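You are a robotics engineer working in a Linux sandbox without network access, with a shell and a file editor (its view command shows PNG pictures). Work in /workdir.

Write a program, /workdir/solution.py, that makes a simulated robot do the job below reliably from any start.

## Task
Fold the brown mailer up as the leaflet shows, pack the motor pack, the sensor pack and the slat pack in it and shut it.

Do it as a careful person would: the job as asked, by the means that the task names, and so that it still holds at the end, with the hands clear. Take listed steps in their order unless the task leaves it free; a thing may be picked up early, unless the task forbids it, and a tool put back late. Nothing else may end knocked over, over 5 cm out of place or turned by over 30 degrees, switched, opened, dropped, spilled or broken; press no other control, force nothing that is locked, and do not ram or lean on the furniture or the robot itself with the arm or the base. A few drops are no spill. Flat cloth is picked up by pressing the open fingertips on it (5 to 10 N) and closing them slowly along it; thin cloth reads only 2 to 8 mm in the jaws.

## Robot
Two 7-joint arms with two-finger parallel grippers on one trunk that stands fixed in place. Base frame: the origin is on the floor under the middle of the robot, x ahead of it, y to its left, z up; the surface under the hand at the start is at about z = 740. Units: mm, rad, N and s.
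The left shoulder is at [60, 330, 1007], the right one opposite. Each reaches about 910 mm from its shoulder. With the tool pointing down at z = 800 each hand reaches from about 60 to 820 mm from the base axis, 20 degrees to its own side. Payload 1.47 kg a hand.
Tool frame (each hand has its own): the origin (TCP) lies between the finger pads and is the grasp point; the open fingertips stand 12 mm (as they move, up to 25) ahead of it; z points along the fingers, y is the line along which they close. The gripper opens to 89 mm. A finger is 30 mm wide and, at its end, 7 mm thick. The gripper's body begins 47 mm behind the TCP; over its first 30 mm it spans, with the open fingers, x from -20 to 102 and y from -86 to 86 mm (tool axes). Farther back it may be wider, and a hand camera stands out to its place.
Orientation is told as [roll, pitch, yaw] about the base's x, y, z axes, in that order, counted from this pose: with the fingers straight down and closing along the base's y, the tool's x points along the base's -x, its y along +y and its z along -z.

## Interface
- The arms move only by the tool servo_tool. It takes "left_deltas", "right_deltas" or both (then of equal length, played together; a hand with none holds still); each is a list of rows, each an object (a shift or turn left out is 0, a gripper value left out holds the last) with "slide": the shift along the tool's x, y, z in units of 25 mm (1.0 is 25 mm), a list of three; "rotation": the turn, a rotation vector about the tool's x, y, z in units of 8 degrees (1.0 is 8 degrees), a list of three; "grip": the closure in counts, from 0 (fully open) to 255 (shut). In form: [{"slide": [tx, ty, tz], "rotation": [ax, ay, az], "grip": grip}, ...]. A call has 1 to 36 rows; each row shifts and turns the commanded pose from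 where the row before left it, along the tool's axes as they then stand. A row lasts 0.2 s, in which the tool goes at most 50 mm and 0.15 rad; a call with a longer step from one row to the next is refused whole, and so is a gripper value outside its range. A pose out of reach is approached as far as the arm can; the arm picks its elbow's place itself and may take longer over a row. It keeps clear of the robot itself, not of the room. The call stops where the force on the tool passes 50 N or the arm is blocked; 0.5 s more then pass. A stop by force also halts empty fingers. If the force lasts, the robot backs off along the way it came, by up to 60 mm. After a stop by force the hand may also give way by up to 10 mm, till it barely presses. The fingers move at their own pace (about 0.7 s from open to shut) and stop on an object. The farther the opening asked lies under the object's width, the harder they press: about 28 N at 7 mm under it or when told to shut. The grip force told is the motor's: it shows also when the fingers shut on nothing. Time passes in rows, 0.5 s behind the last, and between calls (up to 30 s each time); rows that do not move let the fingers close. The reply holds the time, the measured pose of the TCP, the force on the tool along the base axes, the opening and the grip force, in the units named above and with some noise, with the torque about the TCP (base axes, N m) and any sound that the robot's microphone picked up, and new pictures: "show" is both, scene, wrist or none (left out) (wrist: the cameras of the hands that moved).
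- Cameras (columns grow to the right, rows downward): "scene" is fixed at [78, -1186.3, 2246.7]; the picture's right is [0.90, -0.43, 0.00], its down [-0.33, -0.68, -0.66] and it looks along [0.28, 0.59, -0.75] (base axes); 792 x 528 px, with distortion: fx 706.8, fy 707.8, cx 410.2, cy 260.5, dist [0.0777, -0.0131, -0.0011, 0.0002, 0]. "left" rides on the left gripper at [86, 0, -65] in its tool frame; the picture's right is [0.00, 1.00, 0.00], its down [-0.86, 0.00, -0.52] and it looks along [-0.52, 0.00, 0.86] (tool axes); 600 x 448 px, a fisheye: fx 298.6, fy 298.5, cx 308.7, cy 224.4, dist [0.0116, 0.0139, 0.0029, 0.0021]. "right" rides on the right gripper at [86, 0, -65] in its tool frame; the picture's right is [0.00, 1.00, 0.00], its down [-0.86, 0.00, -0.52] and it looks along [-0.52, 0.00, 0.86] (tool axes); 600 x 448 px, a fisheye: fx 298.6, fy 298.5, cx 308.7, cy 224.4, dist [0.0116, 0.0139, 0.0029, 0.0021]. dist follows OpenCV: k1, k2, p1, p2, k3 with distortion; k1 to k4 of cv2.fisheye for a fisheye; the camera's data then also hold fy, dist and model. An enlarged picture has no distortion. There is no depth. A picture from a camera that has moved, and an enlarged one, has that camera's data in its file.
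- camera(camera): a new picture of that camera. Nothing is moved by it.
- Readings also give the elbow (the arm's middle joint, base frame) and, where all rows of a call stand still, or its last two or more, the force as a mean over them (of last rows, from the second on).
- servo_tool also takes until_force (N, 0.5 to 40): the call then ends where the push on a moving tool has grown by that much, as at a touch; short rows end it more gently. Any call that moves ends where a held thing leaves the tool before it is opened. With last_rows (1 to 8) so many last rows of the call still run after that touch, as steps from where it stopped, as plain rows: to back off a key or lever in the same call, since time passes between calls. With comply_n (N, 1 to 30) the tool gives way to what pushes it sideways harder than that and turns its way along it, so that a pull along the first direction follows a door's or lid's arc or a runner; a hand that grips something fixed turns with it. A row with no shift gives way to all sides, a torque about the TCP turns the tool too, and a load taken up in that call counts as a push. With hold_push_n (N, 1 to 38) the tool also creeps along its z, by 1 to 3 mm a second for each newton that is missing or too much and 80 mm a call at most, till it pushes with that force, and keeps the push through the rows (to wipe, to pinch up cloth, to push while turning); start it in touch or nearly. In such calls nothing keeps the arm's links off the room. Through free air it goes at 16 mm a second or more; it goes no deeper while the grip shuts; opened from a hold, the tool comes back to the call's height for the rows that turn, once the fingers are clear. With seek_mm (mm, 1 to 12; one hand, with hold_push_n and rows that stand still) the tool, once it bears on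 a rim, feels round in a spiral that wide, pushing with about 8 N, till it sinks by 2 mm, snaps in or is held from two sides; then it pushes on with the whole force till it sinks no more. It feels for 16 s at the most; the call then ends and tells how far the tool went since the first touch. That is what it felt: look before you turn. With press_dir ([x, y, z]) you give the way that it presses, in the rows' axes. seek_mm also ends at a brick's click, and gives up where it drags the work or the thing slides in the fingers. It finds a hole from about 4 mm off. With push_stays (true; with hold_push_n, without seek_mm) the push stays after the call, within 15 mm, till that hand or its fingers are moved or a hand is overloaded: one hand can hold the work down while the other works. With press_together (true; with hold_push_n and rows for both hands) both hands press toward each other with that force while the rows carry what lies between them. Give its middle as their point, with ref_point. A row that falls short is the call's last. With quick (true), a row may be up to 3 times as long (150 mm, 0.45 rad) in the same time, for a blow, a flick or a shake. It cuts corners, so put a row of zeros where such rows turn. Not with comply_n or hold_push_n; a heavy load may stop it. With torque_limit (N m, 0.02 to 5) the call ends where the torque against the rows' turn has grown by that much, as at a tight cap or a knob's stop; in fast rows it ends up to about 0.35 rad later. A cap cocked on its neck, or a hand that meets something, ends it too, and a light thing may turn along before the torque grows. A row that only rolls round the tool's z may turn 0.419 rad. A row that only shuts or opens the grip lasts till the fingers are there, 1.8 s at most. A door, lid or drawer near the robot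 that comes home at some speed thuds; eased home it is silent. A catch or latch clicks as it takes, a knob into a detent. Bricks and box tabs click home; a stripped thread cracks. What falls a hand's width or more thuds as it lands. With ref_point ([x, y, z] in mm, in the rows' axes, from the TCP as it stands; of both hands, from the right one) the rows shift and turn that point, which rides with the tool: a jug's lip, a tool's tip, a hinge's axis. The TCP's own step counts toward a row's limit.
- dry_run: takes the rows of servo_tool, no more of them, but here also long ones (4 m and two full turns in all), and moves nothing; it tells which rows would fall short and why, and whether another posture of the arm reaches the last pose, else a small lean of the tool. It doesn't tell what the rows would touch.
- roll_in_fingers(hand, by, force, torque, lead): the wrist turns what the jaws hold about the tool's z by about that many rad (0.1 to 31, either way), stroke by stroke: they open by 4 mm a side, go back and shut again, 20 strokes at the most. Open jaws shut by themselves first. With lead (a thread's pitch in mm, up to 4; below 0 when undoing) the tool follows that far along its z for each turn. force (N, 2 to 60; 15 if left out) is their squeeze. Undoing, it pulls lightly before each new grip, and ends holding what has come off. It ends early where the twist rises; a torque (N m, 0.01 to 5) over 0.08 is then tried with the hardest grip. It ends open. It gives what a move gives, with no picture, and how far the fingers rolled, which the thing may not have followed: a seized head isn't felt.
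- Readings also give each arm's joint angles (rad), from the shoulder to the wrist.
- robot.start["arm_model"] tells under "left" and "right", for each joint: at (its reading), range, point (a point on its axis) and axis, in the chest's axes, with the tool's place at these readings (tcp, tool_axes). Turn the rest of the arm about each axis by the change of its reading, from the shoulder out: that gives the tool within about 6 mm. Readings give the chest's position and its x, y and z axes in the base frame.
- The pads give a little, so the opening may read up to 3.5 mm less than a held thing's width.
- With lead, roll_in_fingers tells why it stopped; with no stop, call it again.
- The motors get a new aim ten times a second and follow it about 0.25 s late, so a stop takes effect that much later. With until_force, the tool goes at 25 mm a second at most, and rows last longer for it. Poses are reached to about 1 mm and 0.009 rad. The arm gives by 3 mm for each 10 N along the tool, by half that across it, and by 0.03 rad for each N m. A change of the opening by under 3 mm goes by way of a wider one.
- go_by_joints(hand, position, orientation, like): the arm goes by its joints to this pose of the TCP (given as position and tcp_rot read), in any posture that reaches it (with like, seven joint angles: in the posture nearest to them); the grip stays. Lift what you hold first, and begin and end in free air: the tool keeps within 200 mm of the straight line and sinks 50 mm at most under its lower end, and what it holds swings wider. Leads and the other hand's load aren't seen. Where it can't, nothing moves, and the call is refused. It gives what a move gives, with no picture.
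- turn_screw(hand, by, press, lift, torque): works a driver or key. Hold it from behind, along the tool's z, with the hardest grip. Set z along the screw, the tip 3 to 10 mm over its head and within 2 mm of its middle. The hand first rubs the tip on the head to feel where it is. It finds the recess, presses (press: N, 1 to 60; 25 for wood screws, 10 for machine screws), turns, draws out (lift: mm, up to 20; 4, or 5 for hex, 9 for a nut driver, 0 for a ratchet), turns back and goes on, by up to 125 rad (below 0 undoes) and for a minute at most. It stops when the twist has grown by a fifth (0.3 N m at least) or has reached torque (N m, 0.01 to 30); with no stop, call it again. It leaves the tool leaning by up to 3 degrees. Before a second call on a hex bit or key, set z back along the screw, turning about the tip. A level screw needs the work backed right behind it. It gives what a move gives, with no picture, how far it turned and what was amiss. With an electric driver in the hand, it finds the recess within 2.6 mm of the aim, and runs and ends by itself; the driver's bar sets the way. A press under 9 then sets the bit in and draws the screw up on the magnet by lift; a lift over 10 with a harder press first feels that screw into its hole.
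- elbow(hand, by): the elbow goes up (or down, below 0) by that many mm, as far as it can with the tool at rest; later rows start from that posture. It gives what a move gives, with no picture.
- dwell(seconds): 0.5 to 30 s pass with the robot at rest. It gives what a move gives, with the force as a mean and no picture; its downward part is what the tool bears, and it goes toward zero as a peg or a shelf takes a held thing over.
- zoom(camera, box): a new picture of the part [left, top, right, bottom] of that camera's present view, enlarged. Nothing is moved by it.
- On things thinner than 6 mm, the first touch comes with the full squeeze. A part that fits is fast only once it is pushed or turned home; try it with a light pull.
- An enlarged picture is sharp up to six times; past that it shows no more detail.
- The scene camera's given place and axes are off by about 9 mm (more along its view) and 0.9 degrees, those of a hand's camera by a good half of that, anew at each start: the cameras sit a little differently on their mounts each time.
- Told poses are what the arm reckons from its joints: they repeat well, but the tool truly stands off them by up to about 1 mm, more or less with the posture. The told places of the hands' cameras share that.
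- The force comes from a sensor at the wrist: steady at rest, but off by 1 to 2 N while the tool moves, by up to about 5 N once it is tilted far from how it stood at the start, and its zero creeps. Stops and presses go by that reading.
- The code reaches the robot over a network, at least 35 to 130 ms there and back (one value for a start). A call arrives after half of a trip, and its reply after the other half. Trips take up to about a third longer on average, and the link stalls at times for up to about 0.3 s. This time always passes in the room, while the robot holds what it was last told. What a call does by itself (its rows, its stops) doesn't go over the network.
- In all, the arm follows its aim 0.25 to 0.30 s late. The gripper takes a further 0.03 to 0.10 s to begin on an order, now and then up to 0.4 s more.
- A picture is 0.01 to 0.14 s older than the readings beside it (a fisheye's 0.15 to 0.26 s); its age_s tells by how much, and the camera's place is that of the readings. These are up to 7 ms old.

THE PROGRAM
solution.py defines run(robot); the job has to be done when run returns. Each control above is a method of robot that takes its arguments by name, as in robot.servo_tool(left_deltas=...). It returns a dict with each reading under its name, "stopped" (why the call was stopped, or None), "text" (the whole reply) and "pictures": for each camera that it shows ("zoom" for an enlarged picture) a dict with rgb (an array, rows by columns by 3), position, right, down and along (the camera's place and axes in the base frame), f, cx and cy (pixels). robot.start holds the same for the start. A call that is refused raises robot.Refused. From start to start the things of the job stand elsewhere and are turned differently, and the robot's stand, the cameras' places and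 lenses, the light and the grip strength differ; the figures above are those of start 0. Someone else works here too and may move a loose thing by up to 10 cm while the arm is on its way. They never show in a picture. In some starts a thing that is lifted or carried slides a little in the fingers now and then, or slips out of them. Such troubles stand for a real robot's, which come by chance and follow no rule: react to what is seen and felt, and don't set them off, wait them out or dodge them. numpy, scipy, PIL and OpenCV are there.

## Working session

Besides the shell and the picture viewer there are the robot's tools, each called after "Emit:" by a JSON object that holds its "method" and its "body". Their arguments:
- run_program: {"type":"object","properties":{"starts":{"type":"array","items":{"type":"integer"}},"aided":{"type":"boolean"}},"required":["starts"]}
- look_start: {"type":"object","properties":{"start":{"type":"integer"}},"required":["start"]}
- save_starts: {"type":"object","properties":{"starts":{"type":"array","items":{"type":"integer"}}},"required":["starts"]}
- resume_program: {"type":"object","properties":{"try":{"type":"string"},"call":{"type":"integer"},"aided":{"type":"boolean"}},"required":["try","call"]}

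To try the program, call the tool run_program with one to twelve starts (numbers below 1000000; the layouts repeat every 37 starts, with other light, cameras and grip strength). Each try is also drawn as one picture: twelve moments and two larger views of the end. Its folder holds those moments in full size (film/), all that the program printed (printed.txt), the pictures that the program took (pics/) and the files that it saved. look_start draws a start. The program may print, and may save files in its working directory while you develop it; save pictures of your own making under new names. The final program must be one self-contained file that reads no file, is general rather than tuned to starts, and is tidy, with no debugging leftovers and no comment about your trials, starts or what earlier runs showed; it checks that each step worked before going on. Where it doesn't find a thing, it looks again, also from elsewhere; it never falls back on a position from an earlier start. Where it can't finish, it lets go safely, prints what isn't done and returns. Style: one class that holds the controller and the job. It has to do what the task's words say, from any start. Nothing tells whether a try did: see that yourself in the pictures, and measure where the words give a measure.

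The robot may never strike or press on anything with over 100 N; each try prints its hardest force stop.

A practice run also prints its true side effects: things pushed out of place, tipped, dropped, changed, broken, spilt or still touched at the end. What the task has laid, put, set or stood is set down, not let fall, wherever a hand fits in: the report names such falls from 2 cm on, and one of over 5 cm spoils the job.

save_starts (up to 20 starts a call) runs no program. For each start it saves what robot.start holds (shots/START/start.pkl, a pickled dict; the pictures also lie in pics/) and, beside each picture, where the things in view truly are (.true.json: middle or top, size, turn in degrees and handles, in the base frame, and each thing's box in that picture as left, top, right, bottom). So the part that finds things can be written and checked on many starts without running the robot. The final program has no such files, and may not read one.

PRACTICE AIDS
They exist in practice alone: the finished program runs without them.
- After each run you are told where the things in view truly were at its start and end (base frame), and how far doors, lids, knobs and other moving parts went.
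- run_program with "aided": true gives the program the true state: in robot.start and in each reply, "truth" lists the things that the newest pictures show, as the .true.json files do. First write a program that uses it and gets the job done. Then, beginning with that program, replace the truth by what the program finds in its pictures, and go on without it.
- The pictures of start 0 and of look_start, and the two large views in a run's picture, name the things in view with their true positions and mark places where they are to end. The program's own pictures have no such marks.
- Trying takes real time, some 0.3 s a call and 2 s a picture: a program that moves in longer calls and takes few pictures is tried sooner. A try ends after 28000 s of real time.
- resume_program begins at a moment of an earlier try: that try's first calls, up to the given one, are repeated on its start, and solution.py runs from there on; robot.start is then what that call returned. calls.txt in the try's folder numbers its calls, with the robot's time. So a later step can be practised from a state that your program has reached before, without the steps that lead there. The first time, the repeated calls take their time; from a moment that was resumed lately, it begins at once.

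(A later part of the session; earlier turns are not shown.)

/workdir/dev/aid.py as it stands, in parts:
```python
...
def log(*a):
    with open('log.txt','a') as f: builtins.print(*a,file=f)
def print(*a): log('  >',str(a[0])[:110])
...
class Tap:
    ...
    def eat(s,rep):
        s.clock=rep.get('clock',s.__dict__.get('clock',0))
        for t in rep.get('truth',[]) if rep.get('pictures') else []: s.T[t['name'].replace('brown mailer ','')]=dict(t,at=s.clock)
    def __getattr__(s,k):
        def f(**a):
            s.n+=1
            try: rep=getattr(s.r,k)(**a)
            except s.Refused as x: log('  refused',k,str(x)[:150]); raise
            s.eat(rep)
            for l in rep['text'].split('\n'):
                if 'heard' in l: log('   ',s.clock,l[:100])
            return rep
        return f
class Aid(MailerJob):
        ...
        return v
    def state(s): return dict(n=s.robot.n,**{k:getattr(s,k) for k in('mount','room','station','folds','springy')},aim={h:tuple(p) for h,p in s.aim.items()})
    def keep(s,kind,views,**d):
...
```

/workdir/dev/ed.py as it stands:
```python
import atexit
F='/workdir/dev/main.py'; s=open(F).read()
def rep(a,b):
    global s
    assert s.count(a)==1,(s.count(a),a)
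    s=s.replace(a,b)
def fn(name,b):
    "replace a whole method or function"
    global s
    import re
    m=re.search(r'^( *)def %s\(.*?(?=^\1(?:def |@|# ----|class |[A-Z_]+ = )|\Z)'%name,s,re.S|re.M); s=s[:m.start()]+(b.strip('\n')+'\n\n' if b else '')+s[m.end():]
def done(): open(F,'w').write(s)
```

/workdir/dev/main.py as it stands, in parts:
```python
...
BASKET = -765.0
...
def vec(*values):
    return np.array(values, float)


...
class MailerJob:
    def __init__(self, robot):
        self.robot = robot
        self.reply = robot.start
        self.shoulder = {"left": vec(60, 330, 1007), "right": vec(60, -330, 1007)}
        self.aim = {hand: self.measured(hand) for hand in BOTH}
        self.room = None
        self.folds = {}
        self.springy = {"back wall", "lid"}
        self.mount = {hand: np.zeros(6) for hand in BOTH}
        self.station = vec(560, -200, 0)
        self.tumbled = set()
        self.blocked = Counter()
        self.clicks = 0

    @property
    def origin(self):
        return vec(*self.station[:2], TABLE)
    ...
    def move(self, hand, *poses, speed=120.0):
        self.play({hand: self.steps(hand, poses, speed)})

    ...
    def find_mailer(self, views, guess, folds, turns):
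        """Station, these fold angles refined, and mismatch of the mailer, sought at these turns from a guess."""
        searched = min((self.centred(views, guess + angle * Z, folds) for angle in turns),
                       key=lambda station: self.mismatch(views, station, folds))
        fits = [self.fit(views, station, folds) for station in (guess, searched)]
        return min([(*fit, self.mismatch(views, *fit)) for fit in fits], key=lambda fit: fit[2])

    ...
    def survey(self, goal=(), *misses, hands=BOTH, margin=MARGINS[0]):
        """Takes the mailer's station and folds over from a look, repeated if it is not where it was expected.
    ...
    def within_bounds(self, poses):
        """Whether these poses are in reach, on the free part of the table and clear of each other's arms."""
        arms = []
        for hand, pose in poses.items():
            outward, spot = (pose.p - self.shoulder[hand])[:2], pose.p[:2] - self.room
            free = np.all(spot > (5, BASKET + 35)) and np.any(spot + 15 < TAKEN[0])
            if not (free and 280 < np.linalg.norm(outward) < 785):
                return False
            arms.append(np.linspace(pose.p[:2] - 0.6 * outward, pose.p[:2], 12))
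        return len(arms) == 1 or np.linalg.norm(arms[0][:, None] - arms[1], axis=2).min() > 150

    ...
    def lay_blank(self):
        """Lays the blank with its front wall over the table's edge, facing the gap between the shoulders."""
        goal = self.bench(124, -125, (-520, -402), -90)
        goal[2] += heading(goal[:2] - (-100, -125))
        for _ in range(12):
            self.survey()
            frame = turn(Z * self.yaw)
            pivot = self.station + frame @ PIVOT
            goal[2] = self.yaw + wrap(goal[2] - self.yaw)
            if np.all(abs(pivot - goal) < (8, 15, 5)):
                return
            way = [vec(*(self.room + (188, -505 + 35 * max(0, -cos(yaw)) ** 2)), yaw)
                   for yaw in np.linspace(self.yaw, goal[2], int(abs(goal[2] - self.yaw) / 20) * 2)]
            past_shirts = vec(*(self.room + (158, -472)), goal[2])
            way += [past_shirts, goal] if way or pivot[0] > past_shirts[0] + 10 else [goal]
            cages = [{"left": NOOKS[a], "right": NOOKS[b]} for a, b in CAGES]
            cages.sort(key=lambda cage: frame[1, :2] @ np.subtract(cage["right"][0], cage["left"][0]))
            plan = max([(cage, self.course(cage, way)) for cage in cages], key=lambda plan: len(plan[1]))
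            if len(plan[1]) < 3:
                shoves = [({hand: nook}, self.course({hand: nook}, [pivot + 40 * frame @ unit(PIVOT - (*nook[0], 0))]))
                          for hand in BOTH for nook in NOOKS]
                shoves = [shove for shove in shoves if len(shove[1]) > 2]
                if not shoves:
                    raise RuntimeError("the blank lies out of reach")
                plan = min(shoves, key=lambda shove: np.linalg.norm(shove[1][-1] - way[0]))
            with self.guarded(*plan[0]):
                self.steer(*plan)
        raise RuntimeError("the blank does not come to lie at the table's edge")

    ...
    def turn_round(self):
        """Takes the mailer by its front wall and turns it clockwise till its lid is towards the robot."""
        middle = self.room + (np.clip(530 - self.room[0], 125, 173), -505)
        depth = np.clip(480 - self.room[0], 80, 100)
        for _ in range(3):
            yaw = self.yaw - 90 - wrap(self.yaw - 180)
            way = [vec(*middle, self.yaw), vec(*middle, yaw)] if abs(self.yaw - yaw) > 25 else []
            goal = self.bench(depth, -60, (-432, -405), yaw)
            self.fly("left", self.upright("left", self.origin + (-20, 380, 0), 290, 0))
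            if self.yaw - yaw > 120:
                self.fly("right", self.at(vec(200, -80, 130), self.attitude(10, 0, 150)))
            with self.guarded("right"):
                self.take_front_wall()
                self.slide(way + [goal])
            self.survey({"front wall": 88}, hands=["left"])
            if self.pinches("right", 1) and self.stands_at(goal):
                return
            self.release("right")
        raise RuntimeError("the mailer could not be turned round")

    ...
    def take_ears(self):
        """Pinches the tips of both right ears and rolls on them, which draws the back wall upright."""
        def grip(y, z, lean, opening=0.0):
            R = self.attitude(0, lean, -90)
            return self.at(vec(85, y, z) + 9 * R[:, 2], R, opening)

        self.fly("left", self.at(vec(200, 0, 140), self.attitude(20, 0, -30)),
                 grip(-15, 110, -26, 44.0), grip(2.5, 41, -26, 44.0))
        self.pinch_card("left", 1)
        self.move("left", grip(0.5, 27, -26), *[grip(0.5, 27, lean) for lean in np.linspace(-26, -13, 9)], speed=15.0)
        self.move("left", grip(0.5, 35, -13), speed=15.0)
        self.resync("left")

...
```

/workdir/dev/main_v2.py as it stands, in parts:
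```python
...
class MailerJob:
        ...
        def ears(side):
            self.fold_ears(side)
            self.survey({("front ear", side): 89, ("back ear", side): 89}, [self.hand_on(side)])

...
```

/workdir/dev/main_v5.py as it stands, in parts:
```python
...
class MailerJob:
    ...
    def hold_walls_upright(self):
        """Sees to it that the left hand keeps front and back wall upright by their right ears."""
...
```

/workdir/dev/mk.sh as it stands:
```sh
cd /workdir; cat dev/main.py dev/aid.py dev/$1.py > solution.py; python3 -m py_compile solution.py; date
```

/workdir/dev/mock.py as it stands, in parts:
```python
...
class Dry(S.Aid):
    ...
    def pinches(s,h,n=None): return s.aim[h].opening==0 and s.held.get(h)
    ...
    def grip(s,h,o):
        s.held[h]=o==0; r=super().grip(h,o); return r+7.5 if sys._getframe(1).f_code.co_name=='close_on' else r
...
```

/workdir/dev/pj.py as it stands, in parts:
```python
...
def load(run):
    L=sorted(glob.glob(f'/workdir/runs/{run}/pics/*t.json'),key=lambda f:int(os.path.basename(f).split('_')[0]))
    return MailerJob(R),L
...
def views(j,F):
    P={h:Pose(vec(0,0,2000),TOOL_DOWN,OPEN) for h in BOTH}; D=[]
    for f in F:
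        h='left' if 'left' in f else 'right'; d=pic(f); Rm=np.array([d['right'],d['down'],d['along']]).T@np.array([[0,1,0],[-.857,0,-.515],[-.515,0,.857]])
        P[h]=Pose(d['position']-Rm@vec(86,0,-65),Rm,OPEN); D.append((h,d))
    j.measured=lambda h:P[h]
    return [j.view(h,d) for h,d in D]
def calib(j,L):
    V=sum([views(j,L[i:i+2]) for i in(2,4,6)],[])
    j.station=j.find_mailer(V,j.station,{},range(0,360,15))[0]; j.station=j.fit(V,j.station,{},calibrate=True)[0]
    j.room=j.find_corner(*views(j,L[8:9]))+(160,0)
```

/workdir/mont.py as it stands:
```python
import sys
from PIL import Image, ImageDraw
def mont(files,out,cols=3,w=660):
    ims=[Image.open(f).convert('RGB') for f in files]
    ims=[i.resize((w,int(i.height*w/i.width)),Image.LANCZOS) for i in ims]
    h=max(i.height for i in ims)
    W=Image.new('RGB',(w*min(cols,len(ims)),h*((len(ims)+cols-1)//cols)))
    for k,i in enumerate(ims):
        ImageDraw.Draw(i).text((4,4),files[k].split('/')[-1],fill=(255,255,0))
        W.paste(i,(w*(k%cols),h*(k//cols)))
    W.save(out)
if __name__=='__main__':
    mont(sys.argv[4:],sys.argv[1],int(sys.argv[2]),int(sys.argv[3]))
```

```bash
cd /workdir/dev; python3 - <<'E'
from ed import *
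rep('''        for _ in range(12):
            self.survey()''','''        for attempt in range(14):
            self.survey()''')
rep("< (8, 15, 5)):","< (8 + attempt / 3, 15, 5 + attempt / 6)):")
rep('''            way += [past_shirts, goal] if way or pivot[0] > past_shirts[0] + 10 else [goal]
''','''            if way or pivot[0] > past_shirts[0] + 10:
                way.append(past_shirts)
            # The blank has play between the fingertips, so they go a little past the goal.
            way.append(goal + np.clip(goal - [pivot, *way][-1], -5, 5) * X)
''')
rep("spot > (5, BASKET + 35)","spot > (0, BASKET + 35)")
done()
E
python3 - <<'E'
from pj import *
j,L=load('075_start1000'); calib(j,L)
def g(n): return [f for f in L if os.path.basename(f)[:3] in n.split()]
def S(n,*outs):
    V=views(j,g(n)); loose={k:j.folds[k] for k in('back wall','lid')}
    F=[j.find_mailer(V,j.station,{**loose,**o},range(-30,31,15)) for o in outs]
    b=min(F,key=lambda f:f[2]+.004*(f is not F[0])); j.station=b[0]; j.folds.update(b[1])
    print(n,b[0],[round(f[2],3) for f in F],{k:round(float(v),1) for k,v in b[1].items()})
j.station=vec(456,-50,90); j.folds={'back wall':78,'lid':1,'front wall':88}
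W=[{("outer wall",-1):a,("wall top",-1):b,("inner wall",-1):c} for a,b,c in((50,54,5),(45,14,2),(0,0,0))]
E=lambda s:[{("front ear",s):92,("back ear",s):88}]
H={"back wall":88,"front wall":88}; A={"back wall":78,"front wall":82}
S('235',{'front wall':88}); S('248',*E(1)); S('262',H); S('272 273',A); S('282',{'front wall':88}); S('296',H); S('308',*E(-1)); S('321',*W); S('331 332',A); S('341',{'front wall':88}); S('355',H); S('367',*W); S('376 377',A); S('386',{'front wall':88}); S('400',H)
E
P=../runs/075_start1000/pics; cd ..; P=runs/075_start1000/pics; python3 mont.py pics/a.png 3 440 $P/262_right.png $P/296_right.png $P/321_right.png $P/355_right.png $P/367_right.png $P/400_right.png
```

```text
235 [454.8 -55.1  90.6] [np.float64(0.071)] {'back wall': 72.4, 'lid': 2.2, 'front wall': 87.5}
248 [454.4 -55.6  90.6] [np.float64(0.071)] {'back wall': 73.8, 'lid': 1.6, ('front ear', 1): 92.0, ('back ear', 1): 88.0}
262 [453.6 -58.3  90.9] [np.float64(0.078)] {'back wall': 84.2, 'lid': 0.3, 'front wall': 82.1}
272 273 [453.7 -57.4  90.9] [np.float64(0.026)] {'back wall': 82.2, 'lid': 1.2, 'front wall': 81.7}
282 [455.4 -51.5  90.7] [np.float64(0.071)] {'back wall': 79.4, 'lid': 1.3, 'front wall': 88.3}
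296 [453.8 -52.   90.5] [np.float64(0.083)] {'back wall': 91.8, 'lid': 1.5, 'front wall': 84.3}
308 [454.2 -51.9  90.5] [np.float64(0.084)] {'back wall': 91.5, 'lid': 1.0, ('front ear', -1): 92.0, ('back ear', -1): 88.0}
321 [446.  -42.6  83.1] [np.float64(0.103), np.float64(0.092), np.float64(0.232)] {'back wall': 82.8, 'lid': -1.7, ('outer wall', -1): 53.7, ('wall top', -1): 18.3, ('inner wall', -1): 2.7}
331 332 [446.2 -41.8  83.3] [np.float64(0.027)] {'back wall': 81.0, 'lid': -0.4, 'front wall': 81.6}
341 [457.2 -51.9  90.3] [np.float64(0.096)] {'back wall': 77.7, 'lid': 0.6, 'front wall': 88.0}
355 [455.8 -55.6  90.7] [np.float64(0.11)] {'back wall': 92.0, 'lid': 1.2, 'front wall': 88.4}
367 [452.3 -54.6  89.9] [np.float64(0.089), np.float64(0.088), np.float64(0.252)] {'back wall': 80.0, 'lid': -6.9, ('outer wall', -1): 55.2, ('wall top', -1): 42.0, ('inner wall', -1): -7.0}
376 377 [453.1 -53.2  90. ] [np.float64(0.027)] {'back wall': 76.5, 'lid': -2.0, 'front wall': 81.8}
386 [457.7 -49.5  90.8] [np.float64(0.087)] {'back wall': 75.8, 'lid': -2.2, 'front wall': 87.9}
400 [455.4 -52.8  90.9] [np.float64(0.097)] {'back wall': 93.2, 'lid': -5.1, 'front wall': 88.8}
```

View /workdir/pics/a.png

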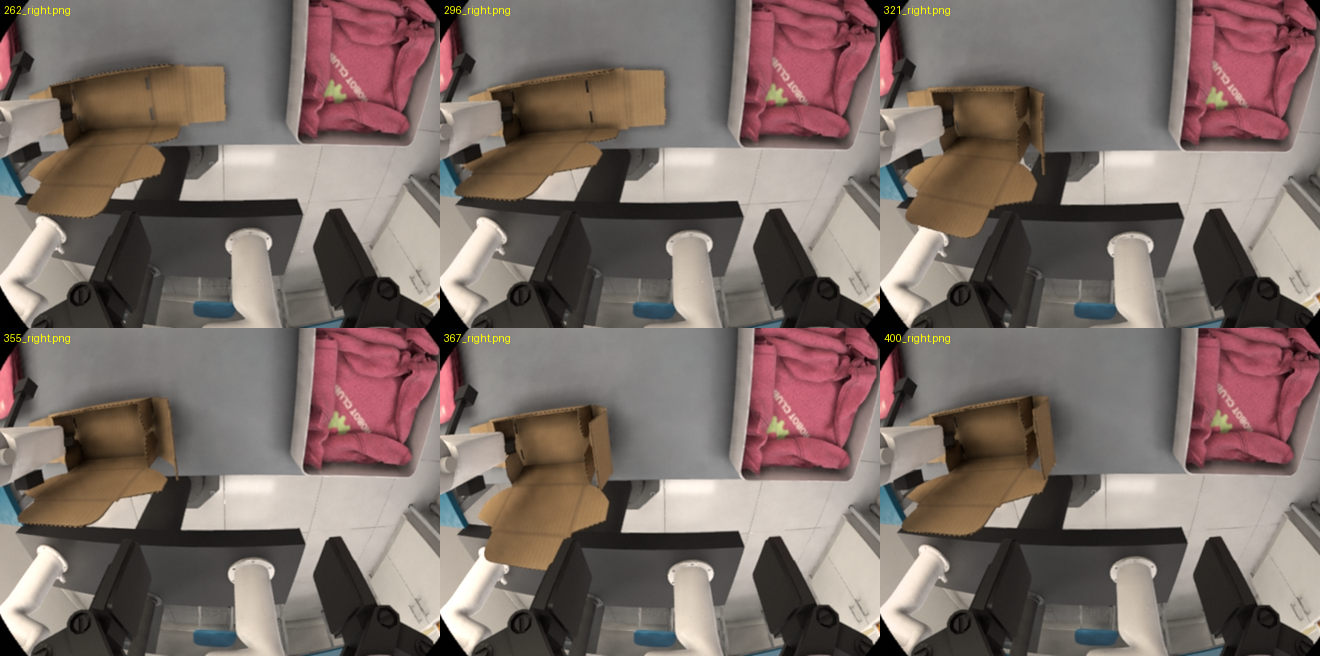

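```bash
cd /workdir/dev; python3 - <<'E'
import glob,pickle
for d in sorted(glob.glob('../runs/05[4-9]_*')+glob.glob('../runs/06*_*')):
    F=sorted(glob.glob(d+'/v*hold_walls_upright.pkl'))
    if d[8:11] in('067','069') or len(F)>1:
        o=[]
        for f in F:
            p=pickle.load(open(f,'rb')); a=p['angles']; s=p['state']['folds']
            if len(p['views'])==1 and a: o.append('%s/%s/fw%s(%.1f)'%(a.get('bw'),a.get('l'),a.get('fw'),s['back wall']+.5*s['lid']))
        if o: print(d[8:],*o)
E
grep -n "def trim_back_wall" -A14 main_v5.py; grep -n "trim_back_wall" main_v5.py
```

```text
054_start25 90.4/1.2/fw86.9(92.7)
055_start375 91.9/4.5/fw88.3(94.0) 92.1/4.1/fw88.5(94.8) 92.4/4.3/fw88.4(95.1) 92.1/4.5/fw88.3(91.0) 92.5/1.3/fw86.8(94.9)
059_start374 90.3/4.6/fw88.1(92.4) 89.6/3.8/fw88.1(92.6)
059_start375 91.3/4.4/fw88.5(93.1) 91.4/3.0/fw88.5(94.2) 89.9/-3.0/fw88.1(89.4) 89.4/-3.1/fw88.3(88.2) 89.1/-3.1/fw88.3(88.1)
059_start382 91.6/5.7/fw88.4(94.0) 88.4/4.0/fw87.9(90.3)
059_start387 92.5/1.3/fw87.9(92.6) 90.6/0.1/fw88.0(90.6)
059_start390 92.4/4.3/fw88.4(94.3) 90.2/4.8/fw88.1(92.7)
059_start398 91.9/1.3/fw88.5(92.5) 92.1/1.3/fw88.3(92.1) 91.2/1.2/fw88.5(91.6) 91.7/1.2/fw88.4(93.0) 90.7/0.4/fw88.5(93.1) 90.1/-4.0/fw88.2(89.2) 91.4/-4.6/fw88.6(90.7) 91.2/-4.4/fw88.5(91.1) 90.7/-4.0/fw88.3(90.9) 90.1/-3.9/fw88.3(89.7) 91.1/-4.4/fw88.4(90.7) 89.7/-4.0/fw88.2(89.2) 89.5/-3.9/fw88.0(89.3)
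067_start408 92.1/1.2/fw88.4(92.3)
067_start410 89.9/1.3/fw88.3(90.2)
067_start413 88.1/1.1/fw88.2(88.3)
067_start414 89.5/1.3/fw87.8(89.8)
067_start416 88.7/1.3/fw88.1(88.8)
067_start420 88.4/1.2/fw88.7(89.3)
067_start422 89.2/1.3/fw88.2(90.0)
067_start429 90.8/1.2/fw88.4(91.2)
067_start431 89.3/1.3/fw88.0(89.6)
067_start438 None/1.0/fw81.4(80.7) None/0.9/fw81.4(79.8) None/1.1/fw81.4(79.6) None/1.1/fw81.4(80.3)
067_start439 88.5/1.2/fw88.3(88.3)
069_start438 89.7/1.2/fw88.2(88.9)
926:    def trim_back_wall(self):
927-        """Rolls on the ears till the lid is seen to stand upright: its wings must not lean into the side flaps' way."""
928-        for _ in range(3):
929-            self.survey({"back wall": 88, "front wall": 88}, hands=["right"])
930-            overhang = self.folds["back wall"] + self.folds["lid"] / 2 - 89.5
931-            if not (self.pinches("left", 1) and 1.4 < abs(overhang) < 6):
932-                return
933-            held = self.aim["left"]
934-            self.move("left", *[self.swung(held, held.p + 15 * held.R[:, 2], roll * X)
935-                                for roll in np.linspace(0, np.clip(2 * overhang, -5, 5), 4)])
936-
937-    def hold_walls_upright(self):
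938-        """Sees to it that the left hand keeps front and back wall upright by their right ears."""
939-        for _ in range(4):
940-            if self.pinches("left", 1) and self.folds["back wall"] + self.folds["lid"] > 86:
926:    def trim_back_wall(self):
951:            self.trim_back_wall()
```

```bash
cd /workdir/dev; python3 - <<'E'
from ed import *
rep("        self.clicks = 0\n\n    @property","        self.clicks = 0\n        self.ear_lean = -13.5\n\n    @property")
rep('''        self.move("left", grip(0.5, 27, -26), *[grip(0.5, 27, lean) for lean in np.linspace(-26, -13, 9)], speed=15.0)
        self.move("left", grip(0.5, 35, -13), speed=15.0)
''','''        self.move("left", *[grip(0.5, 27, lean) for lean in (-26, *np.linspace(-26, self.ear_lean, 9))], speed=15.0)
        self.move("left", grip(0.5, 35, self.ear_lean), speed=15.0)
''')
rep('''        """Sees to it that the left hand keeps front and back wall upright by their right ears."""
        for attempt in range(5):
            if self.pinches("left", 1) and self.folds["back wall"] + self.folds["lid"] > 86:
                return
''','''        """Sees to it that the left hand keeps front and back wall upright by their right ears.

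        The lid must not lean forward, where its wings would be in the way of the rising side flaps.
        """
        for attempt, limit in enumerate((6, 2.7, 3, 3.5, 6, 6)):
            overhang = self.folds["back wall"] + self.folds["lid"] / 2 - 89
            if self.pinches("left", 1):
                if -3.5 < overhang < limit:
                    return
                if attempt:
                    self.ear_lean = np.clip(self.ear_lean - np.clip(2 * overhang, -3, 7), -24, -8)
''')
done()
s=open('aid.py').read()
s=s.replace("    def __getattr__(s,k):","""        for t in rep.get('truth',[]) if rep.get('pictures') else []:
            if t['name']=='folded pink t-shirt' and t['centre'][2]>760:
                p=vec(*t['centre'][:2],t['yaw']); q=s.__dict__.setdefault('shirt',p)
                if abs(p-q).max()>2: log('  SHIRT #%d'%s.n,p-q); s.shirt=p
    def __getattr__(s,k):""")
s=s.replace("for k in('mount','room','station','folds','springy')","for k in('mount','room','station','folds','springy','ear_lean')")
open('aid.py','w').write(s)
E
cd ..; sh dev/mk.sh t1; for a in 0,-100,590,-333,-105 0,-50,555,-223,-92 0,100,561,-71,-60 100,0,588,-286,39; do timeout 140 python3 dev/mock.py $a 2>&1 | tail -9 & done; wait
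```

```text
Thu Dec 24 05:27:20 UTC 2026
0,100,561,-71,-60 862 s 395 calls
   steer left shirt 10.4 
   push_ears left shirt 2.3 
   push_ears right basket 6.5 
   raise_side_wall right basket -4.4 
   crease_lid hands 13.3 
   tuck_in hands 10.8 
   press_lid left mailer -1.7 pad

0,-50,555,-223,-92 858 s 394 calls
   push_ears left shirt 2.3 
   crease_lid hands 13.3 
   tuck_in hands 10.8 
   press_lid left mailer -1.7 pad

0,-100,590,-333,-105 860 s 395 calls
   push_ears left shirt 2.3 
   crease_lid hands 13.3 
   tuck_in hands 10.8 
   press_lid left mailer -1.7 pad

100,0,588,-286,39 900 s 410 calls
   steer right basket 2.2 
   steer left shirt 6.3 
   push_ears left shirt 7.4 
   crease_lid hands 13.3 
   tuck_in hands 10.8 
   press_lid left mailer -1.7 pad
```

```bash
cd /workdir; sed -i 's/(-432, -405)/(-423, -405)/' dev/main.py; sh dev/mk.sh t1; for a in 0,100,561,-71,-60 50,100,515,-118,-99 100,100,600,-100,-90; do timeout 140 python3 dev/mock.py $a 2>&1 | tail -12 & done; wait
```

```text
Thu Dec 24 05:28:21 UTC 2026
100,100,600,-100,-90 855 s 394 calls
   push_ears left shirt 7.4 
   push_ears right basket 9.9 
   raise_side_wall right basket 3.2 
   crease_lid hands 13.3 
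   tuck_in hands 10.8 
   press_lid left mailer -1.7 pad

50,100,515,-118,-99 854 s 394 calls
   push_ears left shirt 7.4 
   push_ears right basket 9.9 
   raise_side_wall right basket 3.2 
   crease_lid hands 13.3 
   tuck_in hands 10.8 
   press_lid left mailer -1.7 pad

0,100,561,-71,-60 862 s 395 calls
   steer left shirt 10.4 
   push_ears left shirt 2.3 
   push_ears right basket 9.9 
   raise_side_wall right basket 3.2 
   crease_lid hands 13.3 
   tuck_in hands 10.8 
   press_lid left mailer -1.7 pad
```

Emit:
{"method": "run_program", "body": {"starts": [1000,1003,1005,1011,1013,1016,1019,1022,1024,1025,1030,1034], "aided": true}}

```text
start 1000: the program ran to its end; ended at 963 s after 473 calls; force stops 0; side effects: none; picture: runs/076_start1000/film.png
truly, at the start (base frame, mm): brown mailer middle [561.0, -71.0, 741.0], turned -60.0 degrees; motor pack middle [426.0, 152.0, 753.0], turned -71.0 degrees; brown mailer inside top [564.0, -69.0, 743.0], turned -60.0 degrees; sensor pack middle [464.0, 261.0, 750.0], turned 106.0 degrees; slat pack middle [423.0, 347.0, 750.0], turned 142.0 degrees; brown mailer front wall middle [488.0, -113.0, 741.0], turned to 0.0 degrees (shut 90.0, open 0.0); brown mailer left front ear middle [434.0, -18.0, 741.0], turned to -0.0 degrees (shut 90.0, open 0.0); brown mailer right front ear middle [543.0, -206.0, 741.0], turned to -0.0 degrees (shut 90.0, open 0.0); brown mailer left outer wall middle [501.0, 32.0, 741.0], turned to -0.0 degrees (shut 90.0, open 0.0); folded pink t-shirt middle [650.0, 247.0, 771.0], turned -89.0 degrees; brown mailer right outer wall middle [620.0, -173.0, 741.0], turned to -0.0 degrees (shut 90.0, open 0.0); brown mailer left wall top middle [484.0, 62.0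, 741.0], turned to 0.0 degrees (shut 90.0, open 0.0); folded pink t-shirt middle [658.0, 252.0, 750.0], turned -91.0 degrees; brown mailer left inner wall middle [467.0, 90.0, 741.0], turned to 0.0 degrees (shut 90.0, open 0.0); brown mailer right wall top middle [638.0, -203.0, 741.0], turned to 0.0 degrees (shut 90.0, open 0.0); brown mailer back wall middle [634.0, -28.0, 741.0], turned to -0.0 degrees (shut 90.0, open 0.0)
truly, at the end (base frame, mm): brown mailer middle [452.0, 39.0, 741.0], turned 91.0 degrees; brown mailer back wall middle [399.0, 38.0, 772.0], turned to 91.3 degrees (shut 90.0, open 0.0); brown mailer lid middle [452.0, 39.0, 800.0], turned to 91.3 degrees (shut 90.0, open 0.0); brown mailer left wall top middle [454.0, -46.0, 803.0], turned to 89.8 degrees (shut 90.0, open 0.0); brown mailer left lid wing middle [453.0, -36.0, 778.0], turned to 94.3 degrees (shut 90.0, open 0.0); brown mailer right wall top middle [450.0, 124.0, 802.0], turned to 91.9 degrees (shut 90.0, open 0.0); brown mailer right lid wing middle [449.0, 115.0, 778.0], turned to 92.7 degrees (shut 90.0, open 0.0); brown mailer left inner wall middle [454.0, -42.0, 773.0], turned to 89.5 degrees (shut 90.0, open 0.0); brown mailer right inner wall middle [450.0, 121.0, 772.0], turned to 87.4 degrees (shut 90.0, open 0.0); brown mailer left outer wall middle [454.0, -49.0, 772.0], turned to 89.5 degrees (shut 90.0, open 0.0); brown mailer right outer wall middle [450.0, 128.0, 772.0], turned to 89.6 degrees (shut 90.0, open 0.0); brown mailer tuck flap middle [503.0, 41.0, 771.0], turned to 88.2 degrees (shut 90.0, open 0.0); brown mailer left front ear middle [486.0, -45.0, 772.0], turned to 89.4 degrees (shut 90.0, open 0.0); brown mailer front wall middle [508.0, 41.0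, 772.0], turned to 86.6 degrees (shut 90.0, open 0.0); folded pink t-shirt middle [650.0, 247.0, 771.0], turned -89.0 degrees; folded pink t-shirt middle [658.0, 252.0, 750.0], turned -91.0 degrees
truly, parts that move: brown mailer front wall turns from 90 (shut) to 0 (open) degrees: 0 at the start, 0 to 136.9 on the way, 86.6 at the end; brown mailer left front ear turns from 90 (shut) to 0 (open) degrees: -0 at the start, -4.6 to 157.3 on the way, 89.4 at the end; brown mailer right front ear turns from 90 (shut) to 0 (open) degrees: -0 at the start, -4.6 to 160.6 on the way, 89.5 at the end; brown mailer left outer wall turns from 90 (shut) to 0 (open) degrees: -0 at the start, -0.1 to 90.4 on the way, 89.5 at the end; brown mailer right outer wall turns from 90 (shut) to 0 (open) degrees: -0 at the start, -0 to 90.4 on the way, 89.6 at the end; brown mailer left wall top turns from 90 (shut) to 0 (open) degrees: 0 at the start, 0 to 98.7 on the way, 89.8 at the end; brown mailer left inner wall turns from 90 (shut) to 0 (open) degrees: 0 at the start, -0.4 to 101.9 on the way, 89.5 at the end; brown mailer right wall top turns from 90 (shut) to 0 (open) degrees: 0 at the start, 0 to 99.6 on the way, 91.9 at the end

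start 1003: the program ran to its end; ended at 948 s after 437 calls; force stops 0; side effects: none; picture: runs/076_start1003/film.png
truly, at the start (base frame, mm): brown mailer middle [569.0, -215.0, 741.0], turned -98.0 degrees; motor pack middle [478.0, 10.0, 753.0], turned -25.0 degrees; brown mailer inside top [573.0, -215.0, 743.0], turned -98.0 degrees; sensor pack middle [473.0, 101.0, 750.0], turned -108.0 degrees; slat pack middle [447.0, 179.0, 750.0], turned 18.0 degrees; motor clamp middle [550.0, 405.0, 758.0], turned -90.0 degrees; folded pink t-shirt middle [700.0, 97.0, 771.0], turned -89.0 degrees; brown mailer front wall middle [485.0, -203.0, 741.0], turned to 0.0 degrees (shut 90.0, open 0.0); folded pink t-shirt middle [708.0, 102.0, 750.0], turned -91.0 degrees; end sensor middle [620.0, 406.0, 754.0], turned -90.0 degrees; brown mailer right front ear middle [471.0, -311.0, 741.0], turned to -0.0 degrees (shut 90.0, open 0.0); brown mailer left inner wall middle [594.0, -31.0, 741.0], turned to 0.0 degrees (shut 90.0, open 0.0); brown mailer left front ear middle [501.0, -96.0, 741.0], turned to -0.0 degrees (shut 90.0, open 0.0); brown mailer right outer wall middle [552.0, -333.0, 741.0], turned to -0.0 degrees (shut 90.0, open 0.0); brown mailer left wall top middle [590.0, -63.0, 741.0], turned to 0.0 degrees (shut 90.0, open 0.0); black thumb nut middle [690.0, 415.0, 747.0], turned 90.0 degrees
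truly, at the end (base frame, mm): brown mailer back wall middle [445.0, -9.0, 772.0], turned to 91.3 degrees (shut 90.0, open 0.0); brown mailer lid middle [498.0, -7.0, 800.0], turned to 91.3 degrees (shut 90.0, open 0.0); brown mailer left wall top middle [500.0, -92.0, 803.0], turned to 89.0 degrees (shut 90.0, open 0.0); brown mailer right wall top middle [496.0, 78.0, 802.0], turned to 91.9 degrees (shut 90.0, open 0.0); brown mailer right lid wing middle [495.0, 68.0, 778.0], turned to 94.6 degrees (shut 90.0, open 0.0); brown mailer left inner wall middle [500.0, -88.0, 773.0], turned to 90.4 degrees (shut 90.0, open 0.0); brown mailer right inner wall middle [496.0, 74.0, 772.0], turned to 87.4 degrees (shut 90.0, open 0.0); brown mailer left outer wall middle [500.0, -96.0, 772.0], turned to 89.5 degrees (shut 90.0, open 0.0); brown mailer right outer wall middle [496.0, 81.0, 772.0], turned to 89.6 degrees (shut 90.0, open 0.0); brown mailer tuck flap middle [549.0, -6.0, 771.0], turned to 88.3 degrees (shut 90.0, open 0.0); brown mailer front wall middle [553.0, -6.0, 772.0], turned to 87.3 degrees (shut 90.0, open 0.0); brown mailer left front ear middle [532.0, -91.0, 772.0], turned to 89.5 degrees (shut 90.0, open 0.0); folded pink t-shirt middle [702.0, 97.0, 771.0], turned -87.0 degrees; folded pink t-shirt middle [711.0, 102.0, 750.0], turned -90.0 degrees; motor clamp middle [550.0, 405.0, 758.0], turned -90.0 degrees; end sensor middle [620.0, 406.0, 754.0], turned -90.0 degrees
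truly, parts that move: brown mailer front wall turns from 90 (shut) to 0 (open) degrees: 0 at the start, 0 to 136.4 on the way, 87.3 at the end; brown mailer right front ear turns from 90 (shut) to 0 (open) degrees: -0 at the start, -3.7 to 160.7 on the way, 89.5 at the end; brown mailer left inner wall turns from 90 (shut) to 0 (open) degrees: 0 at the start, -0.4 to 102.5 on the way, 90.4 at the end; brown mailer left front ear turns from 90 (shut) to 0 (open) degrees: -0 at the start, -3.7 to 158 on the way, 89.5 at the end; brown mailer right outer wall turns from 90 (shut) to 0 (open) degrees: -0 at the start, -0 to 90.4 on the way, 89.6 at the end; brown mailer left wall top turns from 90 (shut) to 0 (open) degrees: 0 at the start, 0 to 98.5 on the way, 89 at the end; brown mailer right wall top turns from 90 (shut) to 0 (open) degrees: 0 at the start, 0 to 99.3 on the way, 91.9 at the end; brown mailer left outer wall turns from 90 (shut) to 0 (open) degrees: -0 at the start, -0.1 to 90.4 on the way, 89.5 at the end

start 1005: the program ran to its end; ended at 975 s after 448 calls; force stops 0; side effects: none; picture: runs/076_start1005/film.png
truly, at the start (base frame, mm): brown mailer middle [555.0, -223.0, 741.0], turned -92.0 degrees; motor pack middle [424.0, -75.0, 753.0], turned 1.0 degrees; brown mailer inside top [559.0, -223.0, 743.0], turned -92.0 degrees; sensor pack middle [447.0, 29.0, 750.0], turned 167.0 degrees; slat pack middle [445.0, 134.0, 750.0], turned 167.0 degrees; brown mailer right outer wall middle [551.0, -342.0, 741.0], turned to -0.0 degrees (shut 90.0, open 0.0); brown mailer right back ear middle [635.0, -334.0, 741.0], turned to 0.0 degrees (shut 90.0, open 0.0); brown mailer right wall top middle [550.0, -375.0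, 741.0], turned to 0.0 degrees (shut 90.0, open 0.0); brown mailer right inner wall middle [549.0, -409.0, 741.0], turned to 0.0 degrees (shut 90.0, open 0.0); brown mailer right front ear middle [468.0, -329.0, 741.0], turned to -0.0 degrees (shut 90.0, open 0.0); brown mailer back wall middle [639.0, -225.0, 741.0], turned to -0.0 degrees (shut 90.0, open 0.0); brown mailer front wall middle [471.0, -220.0, 741.0], turned to 0.0 degrees (shut 90.0, open 0.0); brown mailer right lid wing middle [719.0, -327.0, 741.0], turned to 0.0 degrees (shut 90.0, open 0.0); brown mailer lid middle [722.0, -228.0, 741.0], turned to -0.0 degrees (shut 90.0, open 0.0); folded pink t-shirt middle [650.0, 97.0, 771.0], turned -89.0 degrees; brown mailer left back ear middle [641.0, -117.0, 741.0], turned to 0.0 degrees (shut 90.0, open 0.0)
truly, at the end (base frame, mm): brown mailer back wall middle [397.0, -10.0, 772.0], turned to 91.3 degrees (shut 90.0, open 0.0); brown mailer lid middle [450.0, -9.0, 800.0], turned to 91.3 degrees (shut 90.0, open 0.0); brown mailer left wall top middle [452.0, -94.0, 803.0], turned to 88.2 degrees (shut 90.0, open 0.0); brown mailer right wall top middle [450.0, 76.0, 802.0], turned to 91.8 degrees (shut 90.0, open 0.0); brown mailer right lid wing middle [449.0, 67.0, 778.0], turned to 91.9 degrees (shut 90.0, open 0.0); brown mailer left inner wall middle [452.0, -91.0, 773.0], turned to 91.1 degrees (shut 90.0, open 0.0); brown mailer right inner wall middle [450.0, 72.0, 772.0], turned to 87.6 degrees (shut 90.0, open 0.0); brown mailer left outer wall middle [452.0, -98.0, 772.0], turned to 89.5 degrees (shut 90.0, open 0.0); brown mailer right outer wall middle [450.0, 79.0, 772.0], turned to 89.5 degrees (shut 90.0, open 0.0); brown mailer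 tuck flap middle [502.0, -8.0, 771.0], turned to 88.3 degrees (shut 90.0, open 0.0); brown mailer front wall middle [506.0, -8.0, 772.0], turned to 87.4 degrees (shut 90.0, open 0.0); folded pink t-shirt middle [658.0, 94.0, 771.0], turned -83.0 degrees; folded pink t-shirt middle [670.0, 104.0, 750.0], turned -85.0 degrees; motor clamp middle [500.0, 405.0, 758.0], turned -90.0 degrees; end sensor middle [570.0, 406.0, 754.0], turned -90.0 degrees; black thumb nut middle [640.0, 415.0, 747.0], turned 90.0 degrees
truly, parts that move: brown mailer right outer wall turns from 90 (shut) to 0 (open) degrees: -0 at the start, -0 to 90.4 on the way, 89.5 at the end; brown mailer right back ear turns from 90 (shut) to 0 (open) degrees: 0 at the start, -1.2 to 147.3 on the way, 89.5 at the end; brown mailer right wall top turns from 90 (shut) to 0 (open) degrees: 0 at the start, 0 to 99.7 on the way, 91.8 at the end; brown mailer right inner wall turns from 90 (shut) to 0 (open) degrees: 0 at the start, 0 to 103.5 on the way, 87.6 at the end; brown mailer right front ear turns from 90 (shut) to 0 (open) degrees: -0 at the start, -4.4 to 162.2 on the way, 89.5 at the end; brown mailer back wall turns from 90 (shut) to 0 (open) degrees: -0 at the start, -0 to 140.5 on the way, 91.3 at the end; brown mailer front wall turns from 90 (shut) to 0 (open) degrees: 0 at the start, 0 to 136.7 on the way, 87.4 at the end; brown mailer right lid wing turns from 90 (shut) to 0 (open) degrees: 0 at the start, 0 to 156.4 on the way, 91.9 at the end

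start 1011: the program ran to its end; ended at 923 s after 424 calls; force stops 0; side effects: none; picture: runs/076_start1011/film.png
truly, at the start (base frame, mm): brown mailer middle [590.0, -333.0, 741.0], turned -105.0 degrees; motor pack middle [455.0, 160.0, 753.0], turned -135.0 degrees; brown mailer inside top [594.0, -334.0, 743.0], turned -105.0 degrees; sensor pack middle [412.0, 78.0, 750.0], turned 90.0 degrees; slat pack middle [428.0, -192.0, 750.0], turned 130.0 degrees; brown mailer right front ear middle [482.0, -416.0, 741.0], turned to -0.0 degrees (shut 90.0, open 0.0); brown mailer right outer wall middle [559.0, -448.0, 741.0], turned to -0.0 degrees (shut 90.0, open 0.0); brown mailer right wall top middle [550.0, -480.0, 741.0], turned to 0.0 degrees (shut 90.0, open 0.0); brown mailer front wall middle [509.0, -311.0, 741.0], turned to 0.0 degrees (shut 90.0, open 0.0); brown mailer right inner wall middle [542.0, -512.0, 741.0], turned to 0.0 degrees (shut 90.0, open 0.0); brown mailer right back ear middle [642.0, -459.0, 741.0], turned to 0.0 degrees (shut 90.0, open 0.0); brown mailer left front ear middle [538.0, -206.0, 741.0], turned to -0.0 degrees (shut 90.0, open 0.0); brown mailer back wall middle [672.0, -355.0, 741.0], turned to -0.0 degrees (shut 90.0, open 0.0); brown mailer left outer wall middle [621.0, -218.0, 741.0], turned to -0.0 degrees (shut 90.0, open 0.0); pink t-shirt middle [513.0, -713.0, 760.0], its own corners (two of the hem, then the upper outer ends) [[606.0, -785.0, 796.0], [611.0, -730.0, 749.0], [599.0, -631.0, 781.0], [440.0, -835.0, 780.0]], the middle of its top edge [395.0, -598.0, 773.0], 32% lying open; brown mailer right lid wing middle [726.0, -472.0, 741.0], turned to 0.0 degrees (shut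 90.0, open 0.0)
truly, at the end (base frame, mm): brown mailer middle [452.0, -58.0, 741.0], turned 92.0 degrees; brown mailer back wall middle [399.0, -60.0, 772.0], turned to 91.3 degrees (shut 90.0, open 0.0); brown mailer lid middle [452.0, -58.0, 800.0], turned to 91.3 degrees (shut 90.0, open 0.0); brown mailer left wall top middle [455.0, -143.0, 803.0], turned to 87.6 degrees (shut 90.0, open 0.0); brown mailer left lid wing middle [454.0, -132.0, 778.0], turned to 96.1 degrees (shut 90.0, open 0.0); brown mailer right wall top middle [449.0, 27.0, 802.0], turned to 92.0 degrees (shut 90.0, open 0.0); brown mailer right lid wing middle [448.0, 17.0, 778.0], turned to 95.4 degrees (shut 90.0, open 0.0); brown mailer left inner wall middle [455.0, -139.0, 773.0], turned to 91.7 degrees (shut 90.0, open 0.0); brown mailer right inner wall middle [449.0, 23.0, 772.0], turned to 87.3 degrees (shut 90.0, open 0.0); brown mailer left outer wall middle [455.0, -146.0, 772.0], turned to 89.5 degrees (shut 90.0, open 0.0); brown mailer right outer wall middle [449.0, 31.0, 772.0], turned to 89.6 degrees (shut 90.0, open 0.0); brown mailer tuck flap middle [503.0, -56.0, 771.0], turned to 88.2 degrees (shut 90.0, open 0.0); brown mailer left front ear middle [487.0, -142.0, 772.0], turned to 89.4 degrees (shut 90.0, open 0.0); brown mailer front wall middle [508.0, -56.0, 772.0], turned to 86.5 degrees (shut 90.0, open 0.0); folded pink t-shirt middle [664.0, 46.0, 771.0], turned -80.0 degrees; motor clamp middle [500.0, 355.0, 758.0], turned -90.0 degrees
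truly, parts that move: brown mailer right front ear turns from 90 (shut) to 0 (open) degrees: -0 at the start, -3.7 to 158.6 on the way, 89.5 at the end; brown mailer right outer wall turns from 90 (shut) to 0 (open) degrees: -0 at the start, -0 to 90.4 on the way, 89.6 at the end; brown mailer right wall top turns from 90 (shut) to 0 (open) degrees: 0 at the start, 0 to 99.5 on the way, 92 at the end; brown mailer front wall turns from 90 (shut) to 0 (open) degrees: 0 at the start, 0 to 136.3 on the way, 86.5 at the end; brown mailer right inner wall turns from 90 (shut) to 0 (open) degrees: 0 at the start, 0 to 108.5 on the way, 87.3 at the end; brown mailer right back ear turns from 90 (shut) to 0 (open) degrees: 0 at the start, -1.2 to 150.3 on the way, 89.5 at the end; brown mailer left front ear turns from 90 (shut) to 0 (open) degrees: -0 at the start, -3.7 to 153.9 on the way, 89.4 at the end; brown mailer back wall turns from 90 (shut) to 0 (open) degrees: -0 at the start, -0 to 140 on the way, 91.3 at the end

start 1013: the program ran to its end; ended at 960 s after 437 calls; force stops 0; side effects: none; picture: runs/076_start1013/film.png
truly, at the start (base frame, mm): brown mailer middle [564.0, -198.0, 741.0], turned -74.0 degrees; motor pack middle [388.0, -15.0, 753.0], turned 167.0 degrees; brown mailer inside top [568.0, -196.0, 743.0], turned -74.0 degrees; sensor pack middle [459.0, 83.0, 750.0], turned -68.0 degrees; slat pack middle [468.0, 205.0, 750.0], turned -132.0 degrees; brown mailer left inner wall middle [511.0, -19.0, 741.0], turned to 0.0 degrees (shut 90.0, open 0.0); folded pink t-shirt middle [650.0, 147.0, 771.0], turned -89.0 degrees; brown mailer left wall top middle [521.0, -51.0, 741.0], turned to 0.0 degrees (shut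 90.0, open 0.0); folded pink t-shirt middle [658.0, 152.0, 750.0], turned -91.0 degrees; brown mailer left outer wall middle [530.0, -83.0, 741.0], turned to -0.0 degrees (shut 90.0, open 0.0); brown mailer left front ear middle [453.0, -117.0, 741.0], turned to -0.0 degrees (shut 90.0, open 0.0); brown mailer left back ear middle [613.0, -70.0, 741.0], turned to 0.0 degrees (shut 90.0, open 0.0); brown mailer front wall middle [483.0, -221.0, 741.0], turned to 0.0 degrees (shut 90.0, open 0.0); brown mailer right front ear middle [515.0, -325.0, 741.0], turned to -0.0 degrees (shut 90.0, open 0.0); brown mailer left lid wing middle [697.0, -55.0, 741.0], turned to 0.0 degrees (shut 90.0, open 0.0); brown mailer right outer wall middle [597.0, -312.0, 741.0], turned to -0.0 degrees (shut 90.0, open 0.0)
truly, at the end (base frame, mm): brown mailer back wall middle [398.0, 40.0, 772.0], turned to 91.3 degrees (shut 90.0, open 0.0); brown mailer lid middle [451.0, 38.0, 800.0], turned to 91.3 degrees (shut 90.0, open 0.0); brown mailer right wall top middle [454.0, 123.0, 802.0], turned to 91.4 degrees (shut 90.0, open 0.0); brown mailer left wall top middle [448.0, -47.0, 802.0], turned to 90.8 degrees (shut 90.0, open 0.0); brown mailer right lid wing middle [453.0, 113.0, 778.0], turned to 95.1 degrees (shut 90.0, open 0.0); brown mailer left lid wing middle [447.0, -37.0, 778.0], turned to 94.5 degrees (shut 90.0, open 0.0); brown mailer right inner wall middle [454.0, 120.0, 772.0], turned to 88.0 degrees (shut 90.0, open 0.0); brown mailer left inner wall middle [448.0, -43.0, 772.0], turned to 88.5 degrees (shut 90.0, open 0.0); brown mailer right outer wall middle [454.0, 127.0, 772.0], turned to 89.5 degrees (shut 90.0, open 0.0); brown mailer left outer wall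 middle [448.0, -50.0, 772.0], turned to 89.5 degrees (shut 90.0, open 0.0); brown mailer tuck flap middle [503.0, 36.0, 771.0], turned to 88.3 degrees (shut 90.0, open 0.0); brown mailer front wall middle [506.0, 36.0, 772.0], turned to 87.4 degrees (shut 90.0, open 0.0); brown mailer right front ear middle [486.0, 122.0, 772.0], turned to 89.5 degrees (shut 90.0, open 0.0); folded pink t-shirt middle [650.0, 147.0, 771.0], turned -89.0 degrees; folded pink t-shirt middle [658.0, 152.0, 750.0], turned -91.0 degrees; motor clamp middle [500.0, 455.0, 758.0], turned -90.0 degrees
truly, parts that move: brown mailer left inner wall turns from 90 (shut) to 0 (open) degrees: 0 at the start, 0 to 108.5 on the way, 88.5 at the end; brown mailer left wall top turns from 90 (shut) to 0 (open) degrees: 0 at the start, -0.1 to 99.4 on the way, 90.8 at the end; brown mailer left outer wall turns from 90 (shut) to 0 (open) degrees: -0 at the start, -0.1 to 90.4 on the way, 89.5 at the end; brown mailer left front ear turns from 90 (shut) to 0 (open) degrees: -0 at the start, -2.5 to 157 on the way, 89.5 at the end; brown mailer left back ear turns from 90 (shut) to 0 (open) degrees: 0 at the start, -7.3 to 157.2 on the way, 89.4 at the end; brown mailer front wall turns from 90 (shut) to 0 (open) degrees: 0 at the start, 0 to 135.5 on the way, 87.4 at the end; brown mailer right front ear turns from 90 (shut) to 0 (open) degrees: -0 at the start, -2.5 to 158.1 on the way, 89.5 at the end; brown mailer left lid wing turns from 90 (shut) to 0 (open) degrees: 0 at the start, 0 to 160.9 on the way, 94.5 at the end

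start 1016: the program ran to its end; ended at 972 s after 457 calls; force stops 1, the hardest at 50 N; side effects: none; picture: runs/076_start1016/film.png
truly, at the start (base frame, mm): brown mailer middle [599.0, -153.0, 741.0], turned 116.0 degrees; motor pack middle [436.0, 80.0, 753.0], turned 79.0 degrees; brown mailer inside top [596.0, -155.0, 743.0], turned 116.0 degrees; sensor pack middle [413.0, 160.0, 750.0], turned -64.0 degrees; slat pack middle [397.0, 237.0, 750.0], turned -53.0 degrees; brown mailer left back ear middle [573.0, -288.0, 741.0], turned to 0.0 degrees (shut 90.0, open 0.0); brown mailer left outer wall middle [652.0, -260.0, 741.0], turned to -0.0 degrees (shut 90.0, open 0.0); brown mailer back wall middle [524.0, -191.0, 741.0], turned to -0.0 degrees (shut 90.0, open 0.0); brown mailer left wall top middle [667.0, -291.0, 741.0], turned to 0.0 degrees (shut 90.0, open 0.0); brown mailer left lid wing middle [493.0, -317.0, 741.0], turned to 0.0 degrees (shut 90.0, open 0.0); brown mailer left inner wall middle [682.0, -320.0, 741.0], turned to 0.0 degrees (shut 90.0, open 0.0); brown mailer lid middle [449.0, -228.0, 741.0], turned to -0.0 degrees (shut 90.0, open 0.0); brown mailer left front ear middle [722.0, -214.0, 741.0], turned to -0.0 degrees (shut 90.0, open 0.0); brown mailer front wall middle [675.0, -116.0, 741.0], turned to 0.0 degrees (shut 90.0, open 0.0); brown mailer right back ear middle [477.0, -93.0, 741.0], turned to 0.0 degrees (shut 90.0, open 0.0); brown mailer right outer wall middle [547.0, -47.0, 741.0], turned to -0.0 degrees (shut 90.0, open 0.0)
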